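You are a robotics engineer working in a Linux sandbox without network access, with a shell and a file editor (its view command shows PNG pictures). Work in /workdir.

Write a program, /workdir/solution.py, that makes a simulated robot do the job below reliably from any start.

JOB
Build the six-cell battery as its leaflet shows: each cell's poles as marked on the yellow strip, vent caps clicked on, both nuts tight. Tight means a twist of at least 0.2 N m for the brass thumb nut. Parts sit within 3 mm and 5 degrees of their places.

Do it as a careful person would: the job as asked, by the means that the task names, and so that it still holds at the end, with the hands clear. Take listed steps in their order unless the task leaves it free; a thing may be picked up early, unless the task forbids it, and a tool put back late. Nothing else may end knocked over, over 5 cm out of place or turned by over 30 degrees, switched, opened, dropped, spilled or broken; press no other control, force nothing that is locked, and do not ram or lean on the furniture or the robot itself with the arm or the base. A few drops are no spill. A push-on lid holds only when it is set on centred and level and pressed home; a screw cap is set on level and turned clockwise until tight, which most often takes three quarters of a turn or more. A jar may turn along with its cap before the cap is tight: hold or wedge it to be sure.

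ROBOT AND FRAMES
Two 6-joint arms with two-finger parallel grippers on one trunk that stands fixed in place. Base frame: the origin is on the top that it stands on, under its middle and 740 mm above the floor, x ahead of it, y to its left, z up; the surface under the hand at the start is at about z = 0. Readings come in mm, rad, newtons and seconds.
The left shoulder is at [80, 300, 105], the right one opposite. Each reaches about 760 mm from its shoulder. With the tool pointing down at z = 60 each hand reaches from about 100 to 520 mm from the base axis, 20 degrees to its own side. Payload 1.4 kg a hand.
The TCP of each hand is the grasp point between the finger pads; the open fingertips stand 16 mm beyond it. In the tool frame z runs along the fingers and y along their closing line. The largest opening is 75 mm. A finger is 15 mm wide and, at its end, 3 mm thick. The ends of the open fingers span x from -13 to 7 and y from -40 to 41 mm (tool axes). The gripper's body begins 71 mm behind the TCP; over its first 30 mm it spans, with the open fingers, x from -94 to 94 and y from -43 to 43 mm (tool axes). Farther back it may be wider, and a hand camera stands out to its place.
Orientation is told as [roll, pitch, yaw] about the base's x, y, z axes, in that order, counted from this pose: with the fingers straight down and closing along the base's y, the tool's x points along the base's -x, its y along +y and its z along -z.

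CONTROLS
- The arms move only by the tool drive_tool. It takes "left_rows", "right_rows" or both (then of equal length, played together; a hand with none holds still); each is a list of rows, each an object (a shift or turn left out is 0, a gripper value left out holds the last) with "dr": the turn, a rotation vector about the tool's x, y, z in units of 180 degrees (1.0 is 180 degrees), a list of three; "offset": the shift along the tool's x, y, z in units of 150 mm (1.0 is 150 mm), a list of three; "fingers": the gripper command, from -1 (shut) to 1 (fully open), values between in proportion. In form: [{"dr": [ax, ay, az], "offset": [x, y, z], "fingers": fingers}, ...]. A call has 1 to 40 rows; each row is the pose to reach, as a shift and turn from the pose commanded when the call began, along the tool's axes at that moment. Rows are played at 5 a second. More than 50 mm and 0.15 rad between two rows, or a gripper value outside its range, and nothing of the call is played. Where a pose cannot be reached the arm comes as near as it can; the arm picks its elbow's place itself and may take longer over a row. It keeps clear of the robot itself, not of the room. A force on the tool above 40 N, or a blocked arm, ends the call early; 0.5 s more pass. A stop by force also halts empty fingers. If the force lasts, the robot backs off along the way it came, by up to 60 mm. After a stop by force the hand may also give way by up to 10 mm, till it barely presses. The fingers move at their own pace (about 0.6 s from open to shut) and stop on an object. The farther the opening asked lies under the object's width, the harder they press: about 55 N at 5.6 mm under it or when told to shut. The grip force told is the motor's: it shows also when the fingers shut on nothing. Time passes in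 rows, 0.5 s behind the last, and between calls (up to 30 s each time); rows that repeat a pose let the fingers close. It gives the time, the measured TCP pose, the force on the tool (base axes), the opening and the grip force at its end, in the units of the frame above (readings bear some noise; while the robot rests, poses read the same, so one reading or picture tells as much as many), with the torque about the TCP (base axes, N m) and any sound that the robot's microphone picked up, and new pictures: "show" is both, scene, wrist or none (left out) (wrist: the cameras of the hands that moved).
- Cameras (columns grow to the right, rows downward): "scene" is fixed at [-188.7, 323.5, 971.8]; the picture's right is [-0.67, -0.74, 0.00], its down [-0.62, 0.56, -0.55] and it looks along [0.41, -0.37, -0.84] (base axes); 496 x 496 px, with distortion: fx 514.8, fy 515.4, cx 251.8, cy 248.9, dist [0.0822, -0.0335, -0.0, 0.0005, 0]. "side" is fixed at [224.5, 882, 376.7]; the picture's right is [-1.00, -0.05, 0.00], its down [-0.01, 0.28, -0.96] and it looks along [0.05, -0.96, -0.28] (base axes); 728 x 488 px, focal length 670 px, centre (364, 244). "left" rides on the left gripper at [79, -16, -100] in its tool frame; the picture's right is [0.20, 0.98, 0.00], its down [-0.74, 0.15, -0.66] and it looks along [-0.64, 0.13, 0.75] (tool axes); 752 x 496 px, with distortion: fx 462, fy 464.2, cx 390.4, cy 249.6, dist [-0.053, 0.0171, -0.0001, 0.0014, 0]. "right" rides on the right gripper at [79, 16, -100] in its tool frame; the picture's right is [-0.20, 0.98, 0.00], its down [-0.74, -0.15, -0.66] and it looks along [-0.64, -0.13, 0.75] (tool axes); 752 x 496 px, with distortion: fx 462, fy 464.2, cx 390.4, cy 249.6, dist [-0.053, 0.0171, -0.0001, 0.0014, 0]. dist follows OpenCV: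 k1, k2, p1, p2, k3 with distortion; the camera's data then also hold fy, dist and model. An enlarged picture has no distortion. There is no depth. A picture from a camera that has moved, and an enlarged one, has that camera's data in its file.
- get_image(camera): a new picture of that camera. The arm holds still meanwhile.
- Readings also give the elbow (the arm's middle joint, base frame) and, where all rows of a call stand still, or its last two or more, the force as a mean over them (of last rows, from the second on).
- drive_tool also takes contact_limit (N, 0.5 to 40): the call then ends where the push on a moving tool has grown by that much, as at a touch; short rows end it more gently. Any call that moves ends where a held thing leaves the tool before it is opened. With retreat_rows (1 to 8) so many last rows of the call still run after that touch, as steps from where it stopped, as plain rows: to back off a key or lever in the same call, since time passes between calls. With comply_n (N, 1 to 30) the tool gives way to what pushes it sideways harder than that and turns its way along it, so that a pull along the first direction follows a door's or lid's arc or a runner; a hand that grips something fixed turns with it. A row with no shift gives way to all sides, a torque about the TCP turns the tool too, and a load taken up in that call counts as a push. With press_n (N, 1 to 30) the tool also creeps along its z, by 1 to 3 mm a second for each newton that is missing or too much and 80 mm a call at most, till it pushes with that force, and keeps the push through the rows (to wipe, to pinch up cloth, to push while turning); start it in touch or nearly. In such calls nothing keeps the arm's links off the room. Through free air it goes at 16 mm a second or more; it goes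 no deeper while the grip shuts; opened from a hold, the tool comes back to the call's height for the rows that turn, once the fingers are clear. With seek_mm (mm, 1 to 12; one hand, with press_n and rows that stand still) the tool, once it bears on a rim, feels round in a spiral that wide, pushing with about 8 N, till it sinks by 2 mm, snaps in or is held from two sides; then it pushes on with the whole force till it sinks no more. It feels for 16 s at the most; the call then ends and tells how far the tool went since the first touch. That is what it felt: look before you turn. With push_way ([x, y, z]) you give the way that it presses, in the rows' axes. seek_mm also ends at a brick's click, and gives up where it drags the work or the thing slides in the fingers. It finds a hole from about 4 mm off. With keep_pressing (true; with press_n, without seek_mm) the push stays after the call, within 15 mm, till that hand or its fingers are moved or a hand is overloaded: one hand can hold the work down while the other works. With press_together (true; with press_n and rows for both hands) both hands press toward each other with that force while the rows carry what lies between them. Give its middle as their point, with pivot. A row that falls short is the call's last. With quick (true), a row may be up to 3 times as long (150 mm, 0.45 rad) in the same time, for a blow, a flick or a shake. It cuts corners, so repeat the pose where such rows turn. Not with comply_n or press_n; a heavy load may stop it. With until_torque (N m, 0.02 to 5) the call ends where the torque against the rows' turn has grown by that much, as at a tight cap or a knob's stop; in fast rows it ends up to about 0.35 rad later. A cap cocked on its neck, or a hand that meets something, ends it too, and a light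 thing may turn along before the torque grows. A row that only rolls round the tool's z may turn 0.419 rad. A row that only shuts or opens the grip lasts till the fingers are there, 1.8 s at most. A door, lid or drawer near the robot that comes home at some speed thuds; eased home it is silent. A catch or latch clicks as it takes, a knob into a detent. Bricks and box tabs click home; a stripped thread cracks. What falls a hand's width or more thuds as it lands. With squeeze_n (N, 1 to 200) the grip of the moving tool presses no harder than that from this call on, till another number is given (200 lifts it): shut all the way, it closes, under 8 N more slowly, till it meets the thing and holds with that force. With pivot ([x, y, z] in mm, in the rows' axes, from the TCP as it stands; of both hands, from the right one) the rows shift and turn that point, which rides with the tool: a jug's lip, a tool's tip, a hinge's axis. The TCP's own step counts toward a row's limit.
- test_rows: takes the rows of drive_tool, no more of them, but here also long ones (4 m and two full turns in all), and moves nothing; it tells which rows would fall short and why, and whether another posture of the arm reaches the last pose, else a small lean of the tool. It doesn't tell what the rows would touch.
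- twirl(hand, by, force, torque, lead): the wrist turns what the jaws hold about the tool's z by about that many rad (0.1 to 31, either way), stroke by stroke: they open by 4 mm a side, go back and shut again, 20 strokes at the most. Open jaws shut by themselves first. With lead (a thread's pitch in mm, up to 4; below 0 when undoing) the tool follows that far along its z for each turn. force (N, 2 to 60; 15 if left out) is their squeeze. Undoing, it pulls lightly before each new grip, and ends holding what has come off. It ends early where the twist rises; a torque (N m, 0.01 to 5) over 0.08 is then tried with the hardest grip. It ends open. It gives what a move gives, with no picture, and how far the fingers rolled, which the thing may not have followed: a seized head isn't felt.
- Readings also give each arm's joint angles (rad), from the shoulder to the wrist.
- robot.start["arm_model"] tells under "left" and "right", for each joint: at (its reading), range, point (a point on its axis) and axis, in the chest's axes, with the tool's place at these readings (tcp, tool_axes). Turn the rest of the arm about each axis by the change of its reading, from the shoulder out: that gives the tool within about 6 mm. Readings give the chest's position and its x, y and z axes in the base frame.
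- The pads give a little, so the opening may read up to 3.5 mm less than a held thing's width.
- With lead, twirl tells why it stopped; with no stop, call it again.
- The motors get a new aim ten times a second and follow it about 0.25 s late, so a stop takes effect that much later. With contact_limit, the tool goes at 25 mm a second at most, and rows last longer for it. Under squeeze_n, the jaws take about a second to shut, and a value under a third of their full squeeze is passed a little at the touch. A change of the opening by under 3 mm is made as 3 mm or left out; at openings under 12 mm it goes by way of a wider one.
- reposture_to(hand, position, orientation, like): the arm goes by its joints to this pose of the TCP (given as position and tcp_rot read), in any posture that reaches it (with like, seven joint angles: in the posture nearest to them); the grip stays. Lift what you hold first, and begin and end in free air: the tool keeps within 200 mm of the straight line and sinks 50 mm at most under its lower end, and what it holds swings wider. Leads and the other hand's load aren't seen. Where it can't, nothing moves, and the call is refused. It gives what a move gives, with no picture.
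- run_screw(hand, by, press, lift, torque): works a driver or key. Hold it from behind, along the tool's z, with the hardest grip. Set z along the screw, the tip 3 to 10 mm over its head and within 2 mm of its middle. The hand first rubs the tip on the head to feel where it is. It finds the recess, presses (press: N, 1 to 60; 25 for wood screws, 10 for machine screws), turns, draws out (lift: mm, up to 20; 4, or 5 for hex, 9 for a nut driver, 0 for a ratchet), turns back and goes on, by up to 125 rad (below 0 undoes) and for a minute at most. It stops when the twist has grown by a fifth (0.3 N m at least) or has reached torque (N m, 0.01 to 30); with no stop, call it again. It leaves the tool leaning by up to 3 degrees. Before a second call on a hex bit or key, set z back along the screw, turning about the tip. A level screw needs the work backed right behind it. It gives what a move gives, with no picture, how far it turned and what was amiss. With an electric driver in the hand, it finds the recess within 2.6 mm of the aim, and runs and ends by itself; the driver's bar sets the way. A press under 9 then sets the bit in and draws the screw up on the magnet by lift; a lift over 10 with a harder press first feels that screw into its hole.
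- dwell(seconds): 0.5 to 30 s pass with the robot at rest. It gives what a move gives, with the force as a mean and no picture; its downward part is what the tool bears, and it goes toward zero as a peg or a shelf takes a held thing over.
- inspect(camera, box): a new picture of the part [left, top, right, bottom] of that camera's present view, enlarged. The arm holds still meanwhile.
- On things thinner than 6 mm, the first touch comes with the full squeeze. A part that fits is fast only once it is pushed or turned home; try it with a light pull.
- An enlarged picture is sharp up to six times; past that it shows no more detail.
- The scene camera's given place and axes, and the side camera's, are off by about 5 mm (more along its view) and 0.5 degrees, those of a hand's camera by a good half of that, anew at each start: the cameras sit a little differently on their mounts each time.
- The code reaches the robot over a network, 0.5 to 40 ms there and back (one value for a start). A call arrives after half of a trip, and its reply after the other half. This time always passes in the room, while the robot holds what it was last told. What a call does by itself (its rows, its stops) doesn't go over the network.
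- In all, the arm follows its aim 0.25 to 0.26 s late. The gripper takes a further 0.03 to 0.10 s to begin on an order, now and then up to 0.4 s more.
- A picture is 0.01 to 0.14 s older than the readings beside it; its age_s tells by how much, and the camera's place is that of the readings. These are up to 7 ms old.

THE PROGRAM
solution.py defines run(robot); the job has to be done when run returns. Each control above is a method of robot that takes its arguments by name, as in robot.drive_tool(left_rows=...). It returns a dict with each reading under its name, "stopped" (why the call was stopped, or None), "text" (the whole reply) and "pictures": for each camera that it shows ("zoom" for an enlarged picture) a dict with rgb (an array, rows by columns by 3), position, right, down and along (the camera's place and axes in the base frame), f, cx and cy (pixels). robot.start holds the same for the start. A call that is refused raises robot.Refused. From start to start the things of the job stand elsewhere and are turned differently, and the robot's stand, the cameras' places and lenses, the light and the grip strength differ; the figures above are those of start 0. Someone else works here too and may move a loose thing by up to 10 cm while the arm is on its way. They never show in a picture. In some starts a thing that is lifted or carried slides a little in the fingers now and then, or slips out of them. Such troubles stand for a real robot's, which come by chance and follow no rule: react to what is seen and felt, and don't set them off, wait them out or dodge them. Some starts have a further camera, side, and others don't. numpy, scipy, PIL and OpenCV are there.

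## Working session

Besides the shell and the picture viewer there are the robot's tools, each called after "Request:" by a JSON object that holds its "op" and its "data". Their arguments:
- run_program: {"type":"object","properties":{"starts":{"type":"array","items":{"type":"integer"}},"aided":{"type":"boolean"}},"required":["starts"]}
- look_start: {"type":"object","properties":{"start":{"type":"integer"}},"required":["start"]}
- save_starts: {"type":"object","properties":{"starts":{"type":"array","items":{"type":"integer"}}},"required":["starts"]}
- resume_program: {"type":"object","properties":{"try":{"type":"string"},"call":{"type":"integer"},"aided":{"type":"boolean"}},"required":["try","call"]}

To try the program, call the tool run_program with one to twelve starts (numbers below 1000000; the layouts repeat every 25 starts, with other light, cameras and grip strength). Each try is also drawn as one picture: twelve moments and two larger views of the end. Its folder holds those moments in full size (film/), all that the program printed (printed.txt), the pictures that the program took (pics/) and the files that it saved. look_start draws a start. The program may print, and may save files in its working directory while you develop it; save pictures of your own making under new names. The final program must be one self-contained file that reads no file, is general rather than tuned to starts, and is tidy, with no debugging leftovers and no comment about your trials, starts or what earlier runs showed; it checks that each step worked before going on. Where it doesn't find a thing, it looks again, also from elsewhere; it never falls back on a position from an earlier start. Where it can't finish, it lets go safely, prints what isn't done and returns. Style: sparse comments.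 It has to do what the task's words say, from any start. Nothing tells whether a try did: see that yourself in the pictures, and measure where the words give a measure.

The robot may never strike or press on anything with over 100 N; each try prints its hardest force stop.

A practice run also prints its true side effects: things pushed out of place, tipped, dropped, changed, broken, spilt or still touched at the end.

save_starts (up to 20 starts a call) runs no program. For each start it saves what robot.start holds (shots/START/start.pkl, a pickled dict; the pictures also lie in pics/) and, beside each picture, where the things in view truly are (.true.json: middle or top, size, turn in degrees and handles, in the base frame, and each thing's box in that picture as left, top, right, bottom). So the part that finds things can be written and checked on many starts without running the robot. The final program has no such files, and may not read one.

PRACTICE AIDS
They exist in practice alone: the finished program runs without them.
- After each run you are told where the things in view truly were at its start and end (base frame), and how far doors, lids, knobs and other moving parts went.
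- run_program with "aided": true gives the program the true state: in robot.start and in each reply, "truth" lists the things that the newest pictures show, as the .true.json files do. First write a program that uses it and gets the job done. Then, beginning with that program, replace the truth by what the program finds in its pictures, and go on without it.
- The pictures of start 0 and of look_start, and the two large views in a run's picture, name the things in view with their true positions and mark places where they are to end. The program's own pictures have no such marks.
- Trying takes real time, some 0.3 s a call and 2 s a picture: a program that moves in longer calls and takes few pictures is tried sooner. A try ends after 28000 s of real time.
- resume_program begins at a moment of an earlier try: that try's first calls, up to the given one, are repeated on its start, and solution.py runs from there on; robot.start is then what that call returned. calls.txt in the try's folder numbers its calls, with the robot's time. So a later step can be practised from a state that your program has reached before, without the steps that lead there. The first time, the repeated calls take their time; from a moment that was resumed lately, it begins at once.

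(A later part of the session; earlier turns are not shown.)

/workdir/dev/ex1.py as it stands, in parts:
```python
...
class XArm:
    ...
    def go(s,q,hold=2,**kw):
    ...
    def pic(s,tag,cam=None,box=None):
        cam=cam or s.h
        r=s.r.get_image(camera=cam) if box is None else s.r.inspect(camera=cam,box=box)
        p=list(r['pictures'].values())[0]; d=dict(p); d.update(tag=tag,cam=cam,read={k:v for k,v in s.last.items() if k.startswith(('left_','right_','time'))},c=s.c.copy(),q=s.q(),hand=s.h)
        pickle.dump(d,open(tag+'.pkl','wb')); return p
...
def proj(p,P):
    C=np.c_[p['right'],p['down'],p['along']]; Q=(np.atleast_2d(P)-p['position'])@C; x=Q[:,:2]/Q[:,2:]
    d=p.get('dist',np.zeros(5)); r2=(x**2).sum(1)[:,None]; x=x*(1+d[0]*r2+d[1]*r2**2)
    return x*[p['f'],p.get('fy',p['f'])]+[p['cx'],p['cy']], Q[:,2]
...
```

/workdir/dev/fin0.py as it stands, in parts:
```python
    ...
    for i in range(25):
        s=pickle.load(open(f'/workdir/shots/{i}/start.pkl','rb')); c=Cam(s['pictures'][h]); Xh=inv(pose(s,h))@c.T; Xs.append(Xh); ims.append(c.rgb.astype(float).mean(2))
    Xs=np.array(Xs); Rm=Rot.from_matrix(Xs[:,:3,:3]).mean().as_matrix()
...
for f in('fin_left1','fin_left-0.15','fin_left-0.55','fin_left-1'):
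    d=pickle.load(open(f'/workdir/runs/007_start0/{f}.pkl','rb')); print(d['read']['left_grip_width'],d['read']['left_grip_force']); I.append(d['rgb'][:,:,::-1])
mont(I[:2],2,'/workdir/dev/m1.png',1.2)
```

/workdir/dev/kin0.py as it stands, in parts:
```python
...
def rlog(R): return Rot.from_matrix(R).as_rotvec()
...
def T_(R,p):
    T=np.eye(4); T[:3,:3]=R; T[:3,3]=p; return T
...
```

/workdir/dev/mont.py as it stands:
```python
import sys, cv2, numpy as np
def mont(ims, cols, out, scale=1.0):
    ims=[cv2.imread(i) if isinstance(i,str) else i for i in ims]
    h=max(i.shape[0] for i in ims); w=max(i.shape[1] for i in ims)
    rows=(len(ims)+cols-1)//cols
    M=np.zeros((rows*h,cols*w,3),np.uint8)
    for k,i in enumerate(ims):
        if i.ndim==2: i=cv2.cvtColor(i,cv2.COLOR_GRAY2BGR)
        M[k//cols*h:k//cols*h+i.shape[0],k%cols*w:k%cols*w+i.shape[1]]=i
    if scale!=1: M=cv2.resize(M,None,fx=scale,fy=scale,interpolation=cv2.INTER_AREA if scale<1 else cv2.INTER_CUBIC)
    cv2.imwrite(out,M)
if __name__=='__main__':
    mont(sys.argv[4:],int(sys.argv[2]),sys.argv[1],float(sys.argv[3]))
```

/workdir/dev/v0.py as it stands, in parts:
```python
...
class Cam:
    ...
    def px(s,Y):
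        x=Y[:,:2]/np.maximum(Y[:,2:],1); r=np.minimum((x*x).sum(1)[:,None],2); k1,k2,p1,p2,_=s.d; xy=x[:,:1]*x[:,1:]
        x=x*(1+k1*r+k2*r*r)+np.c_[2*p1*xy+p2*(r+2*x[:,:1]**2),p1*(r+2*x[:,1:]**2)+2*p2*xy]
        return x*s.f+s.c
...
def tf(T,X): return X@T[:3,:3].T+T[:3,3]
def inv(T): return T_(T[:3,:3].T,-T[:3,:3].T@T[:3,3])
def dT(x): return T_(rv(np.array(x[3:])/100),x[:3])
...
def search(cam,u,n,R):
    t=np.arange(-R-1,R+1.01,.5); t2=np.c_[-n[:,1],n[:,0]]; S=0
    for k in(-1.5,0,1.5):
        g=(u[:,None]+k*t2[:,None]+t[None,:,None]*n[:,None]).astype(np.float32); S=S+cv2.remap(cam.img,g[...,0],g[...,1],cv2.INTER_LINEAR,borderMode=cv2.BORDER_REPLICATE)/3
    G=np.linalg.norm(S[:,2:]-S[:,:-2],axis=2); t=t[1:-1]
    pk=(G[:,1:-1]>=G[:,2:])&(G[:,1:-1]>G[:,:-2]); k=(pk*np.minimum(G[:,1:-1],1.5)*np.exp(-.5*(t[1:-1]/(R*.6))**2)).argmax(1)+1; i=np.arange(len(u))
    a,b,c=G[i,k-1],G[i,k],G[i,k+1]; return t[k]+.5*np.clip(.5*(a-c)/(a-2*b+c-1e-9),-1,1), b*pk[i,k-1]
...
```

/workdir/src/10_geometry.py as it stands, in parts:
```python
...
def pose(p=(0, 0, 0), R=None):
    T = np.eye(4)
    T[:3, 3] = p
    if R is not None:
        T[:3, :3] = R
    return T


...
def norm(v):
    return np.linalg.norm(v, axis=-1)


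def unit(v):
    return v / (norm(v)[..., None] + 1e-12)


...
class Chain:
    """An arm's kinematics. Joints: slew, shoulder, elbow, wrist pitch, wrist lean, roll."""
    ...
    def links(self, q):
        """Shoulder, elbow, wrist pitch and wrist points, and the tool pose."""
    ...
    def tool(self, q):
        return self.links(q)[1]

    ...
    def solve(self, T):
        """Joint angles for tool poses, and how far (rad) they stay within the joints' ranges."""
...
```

View /workdir/dev/m1.png

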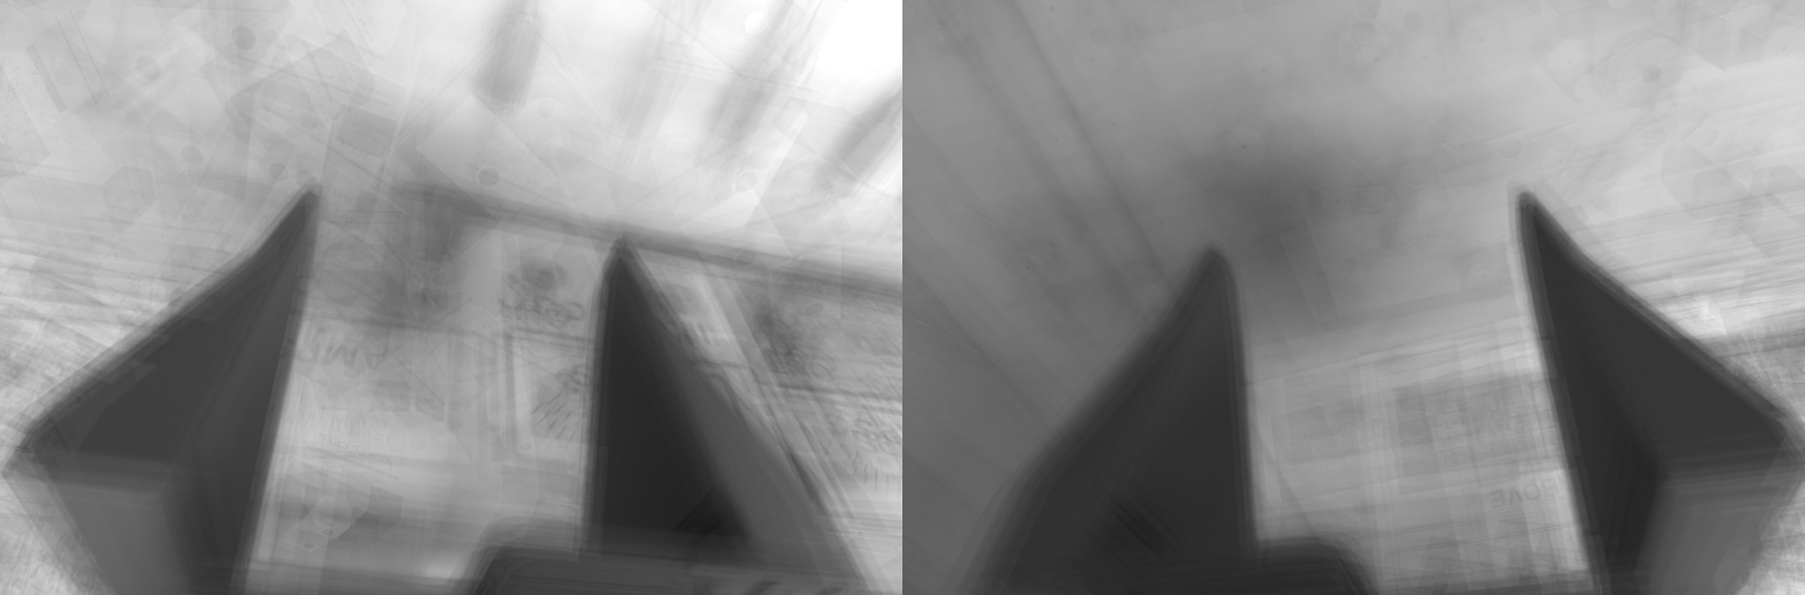

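```bash
cd /workdir; cat > dev/fin1.py <<'E'
import sys,pickle; sys.path.insert(0,'/workdir/dev')
from v0 import *
from mont import mont
np.set_printoptions(precision=2,suppress=True,linewidth=150)
RL=np.array([[0.2029,-0.7386,-0.6429],[0.9792,0.153,0.1332],[0,-0.6565,0.7543]]); M=np.diag([1,-1,1.])
MOUNT={'left':T_(RL,[78.65,-16.35,-99.7]),'right':T_(M@RL@np.diag([-1,1,1.]),[78.65,16.35,-99.7])}
# outline of the +y finger, y from its inner face
P0=np.array([[7,24,-58],[7,18,-35],[7,12.5,-15],[7,6.5,3],[5,3,14],[3.5,2.2,16],[3,0,16],[-5,0,16],[-9,0,11],[-18,0,-3],[-30,0,-22],[-45,1,-42]],float)
def outline(P,w,n=6):
    t=(np.arange(n)+.5)/n; Q=(P[:-1,None]+t[None,:,None]*(P[1:]-P[:-1])[:,None]).reshape(-1,3); D=np.repeat(P[1:]-P[:-1],n,0); D/=np.linalg.norm(D,axis=1)[:,None]
    Q=Q+[0,w/2,0]; return np.vstack([Q,Q*[1,-1,1]]),np.vstack([D,D*[1,-1,1]])
G=[]
for st in(0,10):
    for h in('left','right'):
        V=[]
        for f in('1','0.33','-0.15','-0.55'):
            d=pickle.load(open(f'/workdir/runs/007_start{st}/fin_{h}{f}.pkl','rb')); V.append((Cam(d),d['read'][h+'_grip_width']))
        G.append([h,V,inv(MOUNT[h]),st])
for st in range(25):
    s=pickle.load(open(f'/workdir/shots/{st}/start.pkl','rb'))
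    for h in('left','right'):
        if st not in(0,10): G.append([h,[(Cam(s['pictures'][h]),s[h+'_grip_width'])],inv(MOUNT[h]),st])
def meas(c,A,P,w,R):
    Q,D=outline(P,w); u=c.px(tf(A,Q)); t=c.px(tf(A,Q+.1*D))-u; n=np.c_[-t[:,1],t[:,0]]/np.linalg.norm(t,axis=1)[:,None]
    off,g=search(c,u,n,R); ok=(g>.2)&(u[:,1]<425)&(u[:,0]>10)&(u[:,0]<742); return ok,u+off[:,None]*n,n
P=P0.copy()
for R in(25,20,14,10,7,5,3,2):
    obs=[[meas(c,A,P,w,R) for c,w in V] for h,V,A,_ in G]
    def res1(g,o,x,P):
        A=g[2]@dT(x); r=[((c.px(tf(A,outline(P,w)[0][ok]))-tg[ok])*n[ok]).sum(1) for (c,w),(ok,tg,n) in zip(g[1],o)]
        E=inv(MOUNT[g[0]])@inv(A); return np.r_[np.concatenate(r),E[:3,3]/1.5,rlog(E[:3,:3])/.005]
    for it in range(3):
        H=np.eye(P.size)*.05; b=-.05*(P-P0).ravel(); keep=[]
        for g,o in zip(G,obs):
            r=res1(g,o,np.zeros(6),P); w=1/(1+(r/(R/4))**2); w[-6:]=1
            Ja=np.array([res1(g,o,e*1e-3,P)-r for e in np.eye(6)]).T/1e-3; Jp=np.array([res1(g,o,np.zeros(6),P+e.reshape(-1,3)*1e-3)-r for e in np.eye(P.size)]).T/1e-3
            Hi=np.linalg.inv(Ja.T@(Ja*w[:,None])); B=Ja.T@(Jp*w[:,None]); ga=Ja.T@(w*r)
            H+=Jp.T@(Jp*w[:,None])-B.T@Hi@B; b-=Jp.T@(w*r)-B.T@Hi@ga; keep.append((Hi,B,ga))
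        dp=np.linalg.solve(H,b); P=P+dp.reshape(-1,3)
        for g,(Hi,B,ga) in zip(G,keep): g[2]=g[2]@dT(-Hi@(ga+B@dp))
print(P)
E=np.array([np.r_[(inv(g[2])-MOUNT[g[0]])[:3,3],np.degrees(rlog(MOUNT[g[0]][:3,:3].T@g[2][:3,:3].T))] for g in G]); print(E.mean(0),E.std(0))
Gv=[]
for g in G:
    s=pickle.load(open(f'/workdir/shots/{g[3]}/start.pkl','rb')); x=inv(pose(s,g[0]))@Cam(s['pictures'][g[0]]).T; Gv.append((x-MOUNT[g[0]])[:3,3])
print([np.corrcoef(np.array(Gv)[:,k],E[:,k])[0,1] for k in range(3)])
pickle.dump({(g[3],g[0]):inv(g[2]) for g in G},open('/workdir/dev/mounts.pkl','wb'))
I=[]
for g,k in((G[0],0),(G[0],3),(G[5],0),(G[8],0)):
    c,w=g[1][k]; im=c.rgb[:,:,::-1].copy(); im=np.clip(im*1.5,0,255).astype(np.uint8)
    for p in c.px(tf(g[2],outline(P,w)[0])): cv2.circle(im,tuple(np.round(p*16).astype(int)),14,(0,255,0),-1,cv2.LINE_AA,4)
    I.append(im[130:])
mont(I,2,'/workdir/dev/m1.png',1.2)
E
time python3 dev/fin1.py
```

```text
[[  3.01  26.23 -49.83]
 [  6.22  22.54 -47.62]
 [  6.17   8.01 -12.78]
 [  6.01   7.39 -10.31]
 [  5.88   2.77  16.03]
 [  6.1    0.33  14.83]
 [  5.36   0.1   15.76]
 [ -4.55   0.12  15.96]
 [ -6.42   0.12  14.55]
 [-16.41   0.13   3.44]
 [-18.14   0.15   1.54]
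 [-51.88   2.43 -36.08]]
[-0.02  0.35 -0.06 -0.01  0.01  0.09] [2.53 1.34 2.64 0.19 0.15 0.2 ]
[np.float64(0.00972924029380629), np.float64(-0.14402790363013476), np.float64(0.17132150911539828)]
real	0m34.430s
user	0m37.031s
sys	0m3.233s
```

View /workdir/dev/m1.png

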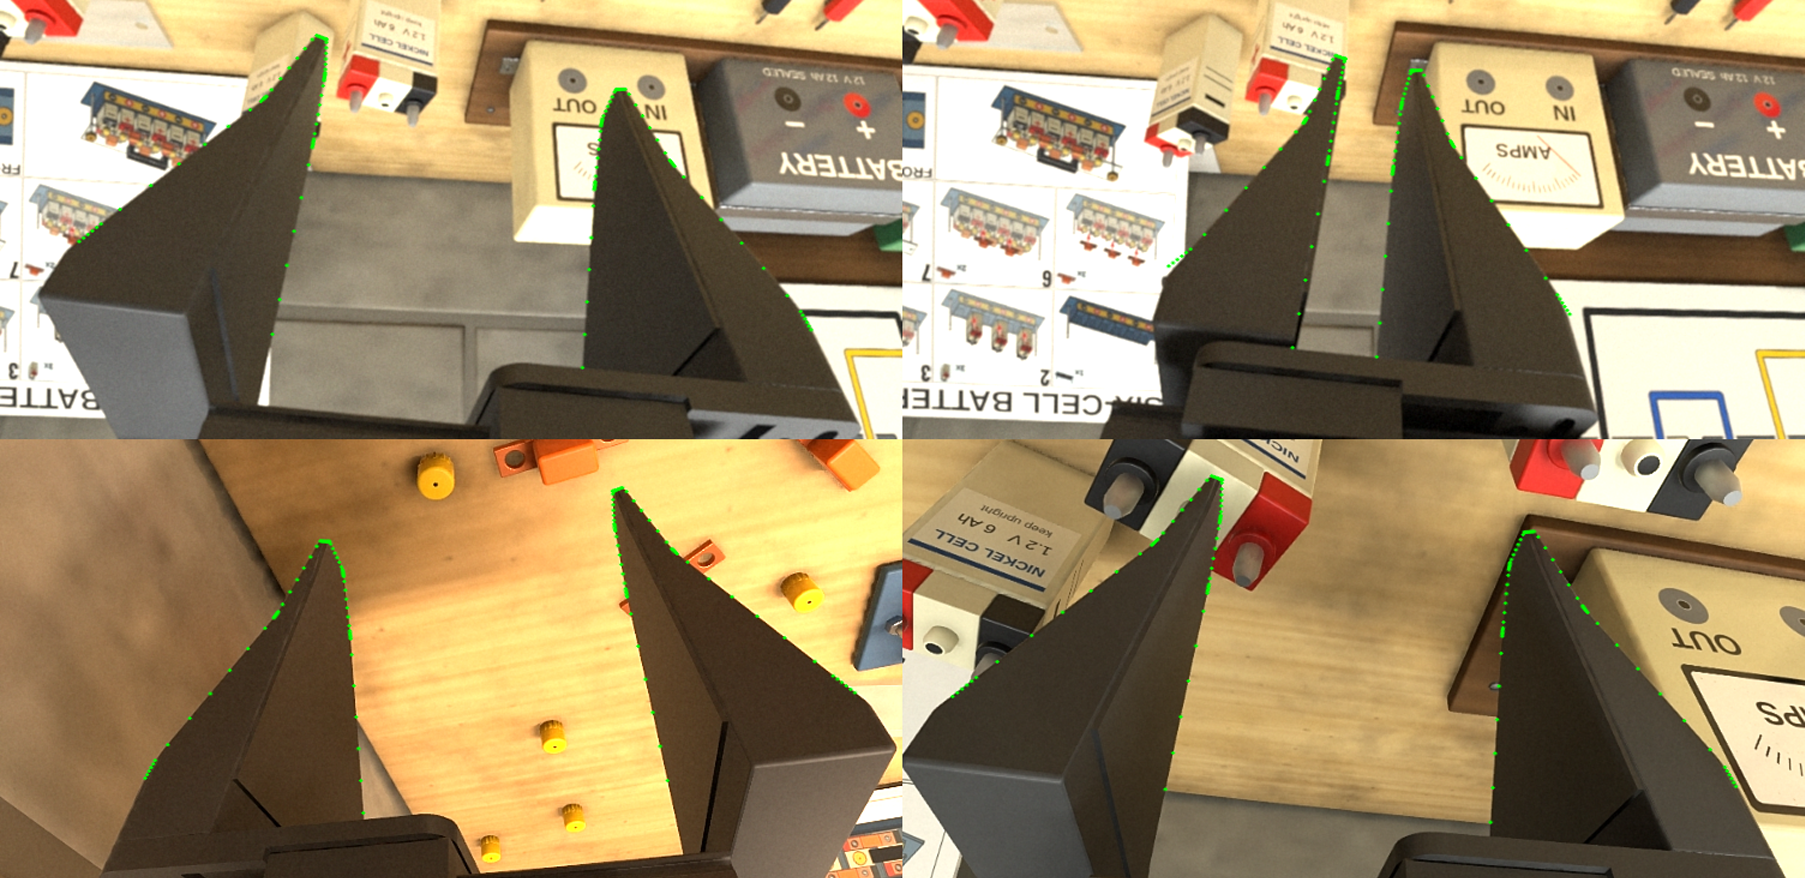

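```bash
cd /workdir
cat > src/20_shapes.py <<'E'


# ---------------------------------------------------------------- the parts' shapes (mm)

WOOD, BLUE, STRIP, RED, BLACK, CREAM, STEEL, ORANGE, COPPER, YELLOW, BRASS, CLEAR, DARK, MARK = range(14)

PITCH, FLOOR, RIM, STUD, STUD_TOP = 42.0, 7.6, 45.5, 143.0, 143.0
LID, COLLAR, NOZZLE, POST_TOP, POST = 90.0, 93.0, 96.3, 105.0, 17.5
LINK_TOP, PLATE = 23.0, 5.0


class Shape:
    """A part's solids, and sample points on the edges that show in a picture."""

    def __init__(self, step):
        self.step, self.boxes, self.rods, self.edges = step, [], [], []

    def _add(self, P, along, n1, n2, radius, inner, outer, hint):
        rows = [np.broadcast_to(np.asarray(v, float), P.shape) for v in (along, n1, n2, hint)]
        self.edges.append(np.c_[P, *rows, np.tile([radius, inner, outer], (len(P), 1))])

    def _dots(self, a, b):
        a, b = np.asarray(a, float), np.asarray(b, float)
        n = max(1, round(norm(b - a) / self.step))
        return a + ((np.arange(n) + 0.5) / n)[:, None] * (b - a), unit(b - a)

    def corner(self, a, b, n1, n2, stuff, radius=0.0):
        self._add(*self._dots(a, b), n1, n2, radius, stuff, -1, np.add(n1, n2))

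    def border(self, a, b, face, inner, outer, outward):
        self._add(*self._dots(a, b), face, face, 0, inner, outer, outward)

    def patch(self, lo, hi, face, inner, outer):
        """A painted rectangle."""
        lo, hi = np.minimum(lo, hi), np.maximum(lo, hi)
        i, j = np.nonzero(hi > lo)[0]
        for u, v in ((i, j), (j, i)):
            along, out = np.eye(3)[u] * (hi - lo), np.eye(3)[v]
            self.border(lo, lo + along, face, inner, outer, -out)
            self.border(hi, hi - along, face, inner, outer, out)

    def solid(self, lo, hi, stuff):
        self.boxes.append(np.r_[np.minimum(lo, hi), np.maximum(lo, hi), stuff])

    def box(self, lo, hi, stuff, radius=0.0, without=(), solid=True):
        """without: outward normals of the faces that lie against something and have no edges."""
        ends = np.array([np.minimum(lo, hi) + radius, np.maximum(lo, hi) - radius])
        if solid:
            self.solid(ends[0] - 0.5 * radius, ends[1] + 0.5 * radius, stuff)
        for k in range(3):
            i, j = (k + 1) % 3, (k + 2) % 3
            for si, sj in ((0, 0), (0, 1), (1, 0), (1, 1)):
                n1, n2 = np.eye(3)[i] * (2 * si - 1), np.eye(3)[j] * (2 * sj - 1)
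                if not any(n1 @ w > 0.5 or n2 @ w > 0.5 for w in without):
                    e = ends.copy()
                    e[:, i], e[:, j] = ends[si, i], ends[sj, j]
                    self.corner(e[0], e[1], n1, n2, stuff, radius)

    def _round(self, r, face):
        n = int(np.clip(2 * np.pi * r / self.step * 1.5, 8, 36))
        u = np.roll(np.abs(face), 1)
        t = np.arange(n)[:, None] * 2 * np.pi / n
        out = np.cos(t) * u + np.sin(t) * np.cross(face, u)
        return out, np.cross(face, out)

    def disc(self, centre, r, face, inner, outer, hole=False):
        out, along = self._round(r, face)
        self._add(centre + r * out, along, face, face, 0, inner, outer, -out if hole else out)

    def rim(self, centre, r, face, stuff, radius=0.0):
        out, along = self._round(r, face)
        self._add(centre + (r - radius) * out - radius * face, along, face, out, radius, stuff, -1, face + out)

    def rod(self, x, y, z0, z1, r, stuff, sides=True):
        self.rods.append([x, y, z0, z1, r, stuff])
        for s in (-1, 1) if sides else ():
            self._add(*self._dots((x, y, z0), (x, y, z1)), 0, 0, s * r, stuff, -1, 0)

    def done(self, key):
        self.key = np.array(key, float)
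        self.boxes = np.array(self.boxes, np.float32).reshape(-1, 7)
        self.rods = np.array(self.rods, np.float32).reshape(-1, 6)
        self.edges = np.vstack(self.edges)
        r = self.rods
        self.hull = np.vstack([self.boxes[:, :6], np.c_[r[:, :2] - r[:, 4:5], r[:, 2], r[:, :2] + r[:, 4:5], r[:, 3]]])
        self.lo, self.hi = self.hull[:, :3].min(0), self.hull[:, 3:].max(0)
        self.middle, self.size = (self.lo + self.hi) / 2, norm(self.hi - self.lo) / 2
        return self

    def cast(self, eye, rays, shrink=0.25):
        """How far along each ray the part is first hit, and the stuff there."""
        eye, d = eye.astype(np.float32), rays.astype(np.float32) + np.float32(1e-9)
        b, r = self.boxes, self.rods
        near, far = np.float32(0), np.float32(np.inf)
        for k in range(3):
            t0, t1 = (b[:, k] + shrink - eye[k]) / d[:, k, None], (b[:, k + 3] - shrink - eye[k]) / d[:, k, None]
            near, far = np.maximum(near, np.minimum(t0, t1)), np.minimum(far, np.maximum(t0, t1))
        hits = np.where(near < far, near, np.inf)
        e = eye[:2] - r[:, :2]
        a = (d[:, :2] ** 2).sum(1)[:, None]
        mid = -(d[:, :2] @ e.T) / a
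        off = d[:, :1] * e[:, 1] - d[:, 1:2] * e[:, 0]
        half = np.sqrt(np.maximum(a * (r[:, 4] - shrink) ** 2 - off ** 2, 0)) / a
        t0, t1 = (r[:, 2] + shrink - eye[2]) / d[:, 2:], (r[:, 3] - shrink - eye[2]) / d[:, 2:]
        near, far = np.maximum(mid - half, np.minimum(t0, t1)), np.minimum(mid + half, np.maximum(t0, t1))
        hits = np.c_[hits, np.where((near < far) & (near > 0), near, np.inf)]
        return hits.min(1), np.r_[b[:, 6], r[:, 5]].astype(int)[hits.argmin(1)]

    def outline(self, eye):
        """Edge points that face the eye: place, direction, way out, stuff inside and outside (-1: behind)."""
        E = self.edges
        P, along, n1, n2, hint, radius = E[:, :3], E[:, 3:6], E[:, 6:9], E[:, 9:12], E[:, 12:15], E[:, 15]
        view = unit(P - eye)
        out = unit(np.cross(along, view))
        side = ~hint.any(1)
        out *= np.where(side, np.sign(radius), np.where((out * hint).sum(1) < 0, -1, 1))[:, None]
        f1, f2 = (n1 * view).sum(1) < 0, (n2 * view).sum(1) < 0
        inner, outer = E[:, 16].astype(int), E[:, 17].astype(int)
        crease = f1 & f2 & (outer < 0)
        keep = (f1 | f2 | side) & ~(crease & (radius > 0.6)) & (norm(np.cross(along, view)) > 0.15)
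        keep &= (outer < 0) | ((n1 * view).sum(1) < -0.2)
        P = P + np.abs(radius)[:, None] * np.where(crease[:, None], unit(hint), out)
        return P[keep], along[keep], out[keep], inner[keep], np.where(crease, inner, outer)[keep]


def cell_shape():
    s = Shape(3.0)
    s.box((-16, -26, 0), (16, 26, 78), CREAM, 1.5, [Z])
    s.box((-16, -10, 78), (16, 10, LID), CREAM, 0.5, [Y, -Y, -Z])
    s.rod(0, 0, LID, NOZZLE - 2, 4.5, CREAM, False)
    s.rod(0, 0, LID, NOZZLE, 3.0, CREAM, False)
    s.disc((0, 0, NOZZLE), 2.5, Z, DARK, CREAM)
    for k, stuff in ((-1, RED), (1, BLACK)):
        s.box((-16, 10 * k, 78), (16, 26 * k, LID), stuff, 0.5, [-k * Y, -Z])
        s.border((-16, 10 * k, LID), (16, 10 * k, LID), Z, stuff, CREAM, -k * Y)
        s.border((-16, 26 * k, 78.2), (16, 26 * k, 78.2), k * Y, stuff, CREAM, -Z)
        for j in (-1, 1):
            s.border((16 * j, 10 * k, 78), (16 * j, 10 * k, LID), j * X, stuff, CREAM, -k * Y)
            s.border((16 * j, 10 * k, 78.2), (16 * j, 26 * k, 78.2), j * X, stuff, CREAM, -Z)
        s.rod(0, POST * k, LID, COLLAR, 6, stuff, False)
        s.rod(0, POST * k, COLLAR, 100.5, 3.5, STEEL)
        s.rod(0, POST * k, 100.5, POST_TOP, 2.2, STEEL, False)
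        s.rim((0, POST * k, POST_TOP), 2, Z, STEEL)
    return s.done((0, -18, 88))


def carrier_shape():
    s = Shape(5.0)
    half, wide = 126.4, 31.4
    s.box((-156, -40, 1.5), (156, 40, FLOOR), BLUE, 0.5, [-Z])
    s.box((-half, -wide, FLOOR), (half, wide, RIM), BLUE, 0, [-Z], False)
    s.patch((-half, -wide, 12.1), (half, -wide, 38.5), -Y, STRIP, BLUE)
    s.solid((-half, -wide - 0.1, 12.1), (half, -wide + 1, 38.5), STRIP)
    for k in (-1, 1):
        s.solid((-half, wide * k, FLOOR), (half, 26.6 * k, 42.5), BLUE)
        s.solid((-half, wide * k, FLOOR), (half, 30 * k, RIM - 0.5), BLUE)
        s.rod(STUD * k, 0, 12, STUD_TOP - 1.5, 2.9, STEEL)
        s.rim((STUD * k, 0, STUD_TOP), 2, Z, STEEL)
    for i in range(7):
        x = (i - 3) * PITCH
        s.solid((max(x - 4.4, -half), -27, FLOOR), (min(x + 4.4, half), 27, 42.5), BLUE)
    for i in range(6):
        x = (i - 2.5) * PITCH
        s.disc((x, -wide, 25.3), 10.4, -Y, MARK, STRIP)
        for k in (-1, 1):
            s.corner((x + 16.6 * k, -23, 41.5), (x + 16.6 * k, 23, 41.5), -k * X, Z, BLUE)
            s.corner((x - 13, 26.6 * k, 41.5), (x + 13, 26.6 * k, 41.5), -k * Y, Z, BLUE)
    return s.done((0, 0, 25))


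def link_shape():
    s = Shape(1.5)
    s.box((-29, -7, 0), (29, 7, 3.7), COPPER)
    s.box((-11.9, -6.9, 2.5), (11.9, 6.9, LINK_TOP), ORANGE, 1.5, [-Z])
    for k in (-1, 1):
        s.disc((PITCH / 2 * k, 0, 3.7), 4.3, Z, COPPER, -2, hole=True)
    return s.done((0, 0, 12))


def cap_shape():
    s = Shape(1.2)
    s.rod(0, 0, 5, 14.5, 8, YELLOW)
    s.rod(0, 0, 0, 15.7, 7.5, YELLOW, False)
    s.rim((0, 0, 16.1), 8, Z, YELLOW, 1.6)
    s.rim((0, 0, 0), 7.6, -Z, YELLOW)
    s.disc((0, 0, 16.1), 0.9, Z, DARK, YELLOW)
    return s.done((0, 0, 9))


def nut_shape():
    s = Shape(1.5)
    s.rod(0, 0, 5.5, 15.5, 12.8, BRASS)
    s.rod(0, 0, 0, 5.5, 7, BRASS, False)
    s.rim((0, 0, 16), 12.5, Z, BRASS)
    s.rim((0, 0, 5), 12.5, -Z, BRASS)
    s.disc((0, 0, 16), 3.1, Z, DARK, BRASS)
    return s.done((0, 0, 11))


def cover_shape():
    s = Shape(3.0)
    s.box((-49.8, -7.5, 24), (49.8, 7.5, 40), BLACK, 2.0)
    for k in (-1, 1):
        s.box((36.2 * k, -7.4, PLATE - 1), (49.8 * k, 7.4, 25), BLACK, 1.0, [Z, -Z])
        s.disc((STUD * k, 0, PLATE), 4.2, Z, CLEAR, -2, hole=True)
    s.step = 7.0
    s.box((-156, -28, 0), (156, 28, PLATE), CLEAR, 0, [], False)
    s.done((0, 0, 27))
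    s.hull = np.vstack([s.hull, (-156, -28, 0, 156, 28, PLATE)])
    return s


SHAPES = dict(carrier=carrier_shape(), cell=cell_shape(), cap=cap_shape(), link=link_shape(),
              cover=cover_shape(), nut=nut_shape())
E
cat > dev/e5.py <<'E'
def run(robot):
    S=robot.start['pictures']; tr=robot.start['truth']; pickle.dump(tr,open('truth.pkl','wb'))
    A={h:XArm(robot,h) for h in('left','right')}
    def tiles(tag,p):
        h,w=p['rgb'].shape[:2]; G=np.mgrid[-40:680:20,-760:520:20].reshape(2,-1).T; u,z=proj(p,np.c_[G,0*G[:,0]]); ok=(u>0).all(1)&(u<[w,h]).all(1); u=u[ok]
        size=min(w,w*p['f']/np.median(z[ok])*.85); lo=u.min(0); hi=u.max(0); n=np.ceil((hi-lo-size)/(size*.85)).astype(int)+1; k=0
        for x in np.linspace(lo[0],hi[0]-size,n[0]):
            for y in np.linspace(lo[1],hi[1]-size,n[1]):
                if (((u>[x,y])&(u<[x+size,y+size])).all(1)).sum()>15: A['left'].pic(f'{tag}{k:02d}','scene',[int(max(x,0)),int(max(y,0)),int(x+size),int(y+size)]); k+=1
    for h,a in A.items():
        T=a.k.tool(a.c); T[2,3]+=25; q,m=a.k.solve(T); q=np.clip(q,a.k.low+.03,a.k.high-.03); a.go(q,hold=0)
        q=a.c.copy(); q[1:]=[-.1,1.45,1.3,0,q[5]]; a.go(q,hold=0); a.go(np.array([0,-.9,2.1,1.3,0,0]),f=0)
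        a.pic('fin_'+h); A['left'].last=a.last; 
    p=A['left'].pic('sceneA','scene'); A['left'].pic('sideA','side'); tiles('tA',p)
    a=A['left']; a.go(np.array([1.3,-.3,1.5,1.3,0,0])); a=A['right']; a.go(np.array([.5,-.3,1.5,1.3,0,0])); A['left'].last=a.last
    p=A['left'].pic('sceneB','scene'); A['left'].pic('sideB','side'); tiles('tB',p)
E
cat src/10_geometry.py dev/ex1.py dev/e5.py > solution.py; cat src/10_geometry.py src/20_shapes.py > /tmp/t.py; python3 - <<'E'
exec(open('/tmp/t.py').read())
print({k:len(s.edges) for k,s in SHAPES.items()})
import pickle
s=pickle.load(open('/workdir/shots/6/start.pkl','rb')); c=Chain(s['arm_model']['left'],s['chest position'])
for q in ([0,-.1,1.45,1.3,0,0],[0,-.9,2.1,1.3,0,0],[1.3,-.3,1.5,1.3,0,0]):
    p,T=c.links(np.array(q)); print(p.round().tolist(),T[:3,3].round())
E
df -h /workdir | tail -1
```

```text
{'carrier': 834, 'cell': 332, 'cap': 96, 'link': 344, 'cover': 450, 'nut': 105}
[[80.0, 300.0, 105.0], [54.0, 300.0, 368.0], [280.0, 300.0, 480.0], [314.0, 300.0, 415.0]] [354. 300. 247.]
[[80.0, 300.0, 105.0], [-127.0, 300.0, 269.0], [80.0, 300.0, 414.0], [124.0, 300.0, 355.0]] [188. 300. 195.]
[[65.0, 319.0, 105.0], [44.0, 244.0, 357.0], [100.0, 443.0, 502.0], [112.0, 486.0, 443.0]] [129. 548. 283.]
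/dev/vda        252G  2.0G   80G   3% /
```

```bash
cd /workdir; ls; ls src dev runs; cat src/10_geometry.py
```

```text
dev
pics
runs
shots
solution.py
src
start0
dev:
dims1.py
dims2.py
dims3.py
e1.py
e2.py
e3.py
e4.py
e5.py
ex0.py
ex1.py
fin0.py
fin1.py
kin0.py
m1.png
m2.png
mont.py
mounts.pkl
pk.py
t1.py
top.py
v0.py

runs:
003_start6
004_start6
005_start6
006_start0
006_start17
006_start19
007_start0
007_start10

src:
10_geometry.py
20_shapes.py
"""Builds the six-cell battery: cells, vent caps, links, cover and thumb nuts, in the leaflet's order."""
import cv2
import numpy as np

cv2.setNumThreads(1)
X, Y, Z = np.eye(3)
DEG = np.pi / 180


# ---------------------------------------------------------------- geometry

def turn(v):
    return cv2.Rodrigues(np.asarray(v, float))[0]


def turn_of(R):
    return cv2.Rodrigues(np.ascontiguousarray(R[:3, :3]))[0].ravel()


def pose(p=(0, 0, 0), R=None):
    T = np.eye(4)
    T[:3, 3] = p
    if R is not None:
        T[:3, :3] = R
    return T


def flat(x, y, yaw=0.0, z=0.0):
    return pose((x, y, z), turn(Z * yaw))


def yaw_of(T):
    return np.arctan2(T[1, 0] - T[0, 1], T[0, 0] + T[1, 1])


def inv(T):
    return pose(-T[:3, :3].T @ T[:3, 3], T[:3, :3].T)


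def move(T, P):
    return np.asarray(P) @ T[:3, :3].T + T[:3, 3]


def nudge(v):
    return pose(v[:3], turn(v[3:]))


def nudge_of(T):
    return np.r_[T[:3, 3], turn_of(T)]


def skew(v):
    return np.array([[0, -v[2], v[1]], [v[2], 0, -v[0]], [-v[1], v[0], 0]])


def adjoint(T):
    """Carries a small nudge in frame T over to the frame that T is given in."""
    A = np.zeros((6, 6))
    A[:3, :3] = A[3:, 3:] = T[:3, :3]
    A[:3, 3:] = skew(T[:3, 3]) @ T[:3, :3]
    return A


def spread(mm, deg):
    return np.diag(np.r_[np.broadcast_to(mm, 3), np.broadcast_to(deg, 3) * DEG] ** 2)


def norm(v):
    return np.linalg.norm(v, axis=-1)


def unit(v):
    return v / (norm(v)[..., None] + 1e-12)


def wrap(a):
    return (a + np.pi) % (2 * np.pi) - np.pi


def lean(T):
    return np.arccos(np.clip(T[2, 2], -1, 1))


def square(R):
    u, _, v = np.linalg.svd(R)
    return u @ v


def spin(axis, a):
    """Rotations about one base axis, for an array of angles."""
    R = np.zeros(np.shape(a) + (3, 3))
    i, j = (axis + 1) % 3, (axis + 2) % 3
    R[..., axis, axis] = 1
    R[..., i, i] = R[..., j, j] = np.cos(a)
    R[..., j, i] = np.sin(a)
    R[..., i, j] = -R[..., j, i]
    return R


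DOWN = np.diag([-1.0, 1, -1])


class Chain:
    """An arm's kinematics. Joints: slew, shoulder, elbow, wrist pitch, wrist lean, roll."""
    UPPER, FORE, CRANK, WRIST, OUT = 264.0, 245.0, 60.0, 74.0, 20.0
    TIP = np.array([44.0, 0, 166.25])
    USED = [0, 1, 3, 4, 5, 6]

    def __init__(self, model, chest):
        axis = np.array(model['axis'])[self.USED]
        self.base = np.r_[model['point'][0][:2], round(chest[2])]
        s = np.sign(axis[0, 2])
        self.sign = np.array([s, 1, 1, 1, -s, -s])
        self.zero = np.array([0, 0, 0, 0, np.pi / 2, 0])
        ends = (np.array(model['range'])[self.USED].T - self.zero) * self.sign
        self.low, self.high = ends.min(0), ends.max(0)

    def joints(self, reading):
        return (np.array(reading)[self.USED] - self.zero) * self.sign

    def links(self, q):
        """Shoulder, elbow, wrist pitch and wrist points, and the tool pose."""
        a, b, c, d, e, g = np.moveaxis(q, -1, 0)
        r = np.cumsum([self.OUT + 0 * a, self.UPPER * np.sin(b),
                       self.FORE * np.sin(b + c) - self.CRANK * np.cos(b + c), self.WRIST * np.sin(b + c + d)], 0)
        z = np.cumsum([0 * a, self.UPPER * np.cos(b),
                       self.FORE * np.cos(b + c) + self.CRANK * np.sin(b + c), self.WRIST * np.cos(b + c + d)], 0)
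        points = np.stack([r * np.cos(a), r * np.sin(a), z], -1) + self.base
        T = np.zeros(np.shape(a) + (4, 4))
        T[..., :3, :3] = spin(2, a) @ spin(1, b + c + d - np.pi) @ spin(0, e) @ spin(2, g) @ DOWN
        T[..., :3, 3] = points[3] + T[..., :3, :3] @ self.TIP
        T[..., 3, 3] = 1
        return points, T

    def tool(self, q):
        return self.links(q)[1]

    def jacobian(self, q):
        """The tool's nudge, in its own axes, per joint turn."""
        points, T = self.links(q)
        side = spin(2, q[0])[:, 1]
        axes = np.array([Z, side, side, side, spin(2, q[0]) @ spin(1, q[1:4].sum() - np.pi)[:, 0], -T[:3, 2]])
        arms = T[:3, 3] - np.vstack([self.base, points, points[3]])
        return np.vstack([T[:3, :3].T @ np.cross(axes, arms).T, T[:3, :3].T @ axes.T])

    def solve(self, T):
        """Joint angles for tool poses, and how far (rad) they stay within the joints' ranges."""
        w = T[..., :3, 3] - T[..., :3, :3] @ self.TIP - self.base
        a = np.arctan2(w[..., 1], w[..., 0])
        M = spin(2, -a) @ T[..., :3, :3] @ DOWN
        pitch = np.arctan2(M[..., 0, 2], M[..., 2, 2])
        r = norm(w[..., :2]) - self.OUT + self.WRIST * np.sin(pitch)
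        z = w[..., 2] + self.WRIST * np.cos(pitch)
        fore = np.hypot(self.FORE, self.CRANK)
        cos = (r * r + z * z - self.UPPER ** 2 - fore ** 2) / (2 * self.UPPER * fore)
        bend = np.arccos(np.clip(cos, -1, 1))
        b = np.arctan2(r, z) - np.arctan2(fore * np.sin(bend), self.UPPER + fore * np.cos(bend))
        c = bend + np.arctan2(self.CRANK, self.FORE)
        q = np.stack([a, b, c, pitch + np.pi - b - c, np.arcsin(np.clip(-M[..., 1, 2], -1, 1)),
                      np.arctan2(M[..., 1, 0], M[..., 1, 1])], -1)
        return q, np.minimum(self.room(q), 2 * (0.95 - cos))

    def room(self, q):
        return np.minimum(q - self.low, self.high - q).min(-1)
```

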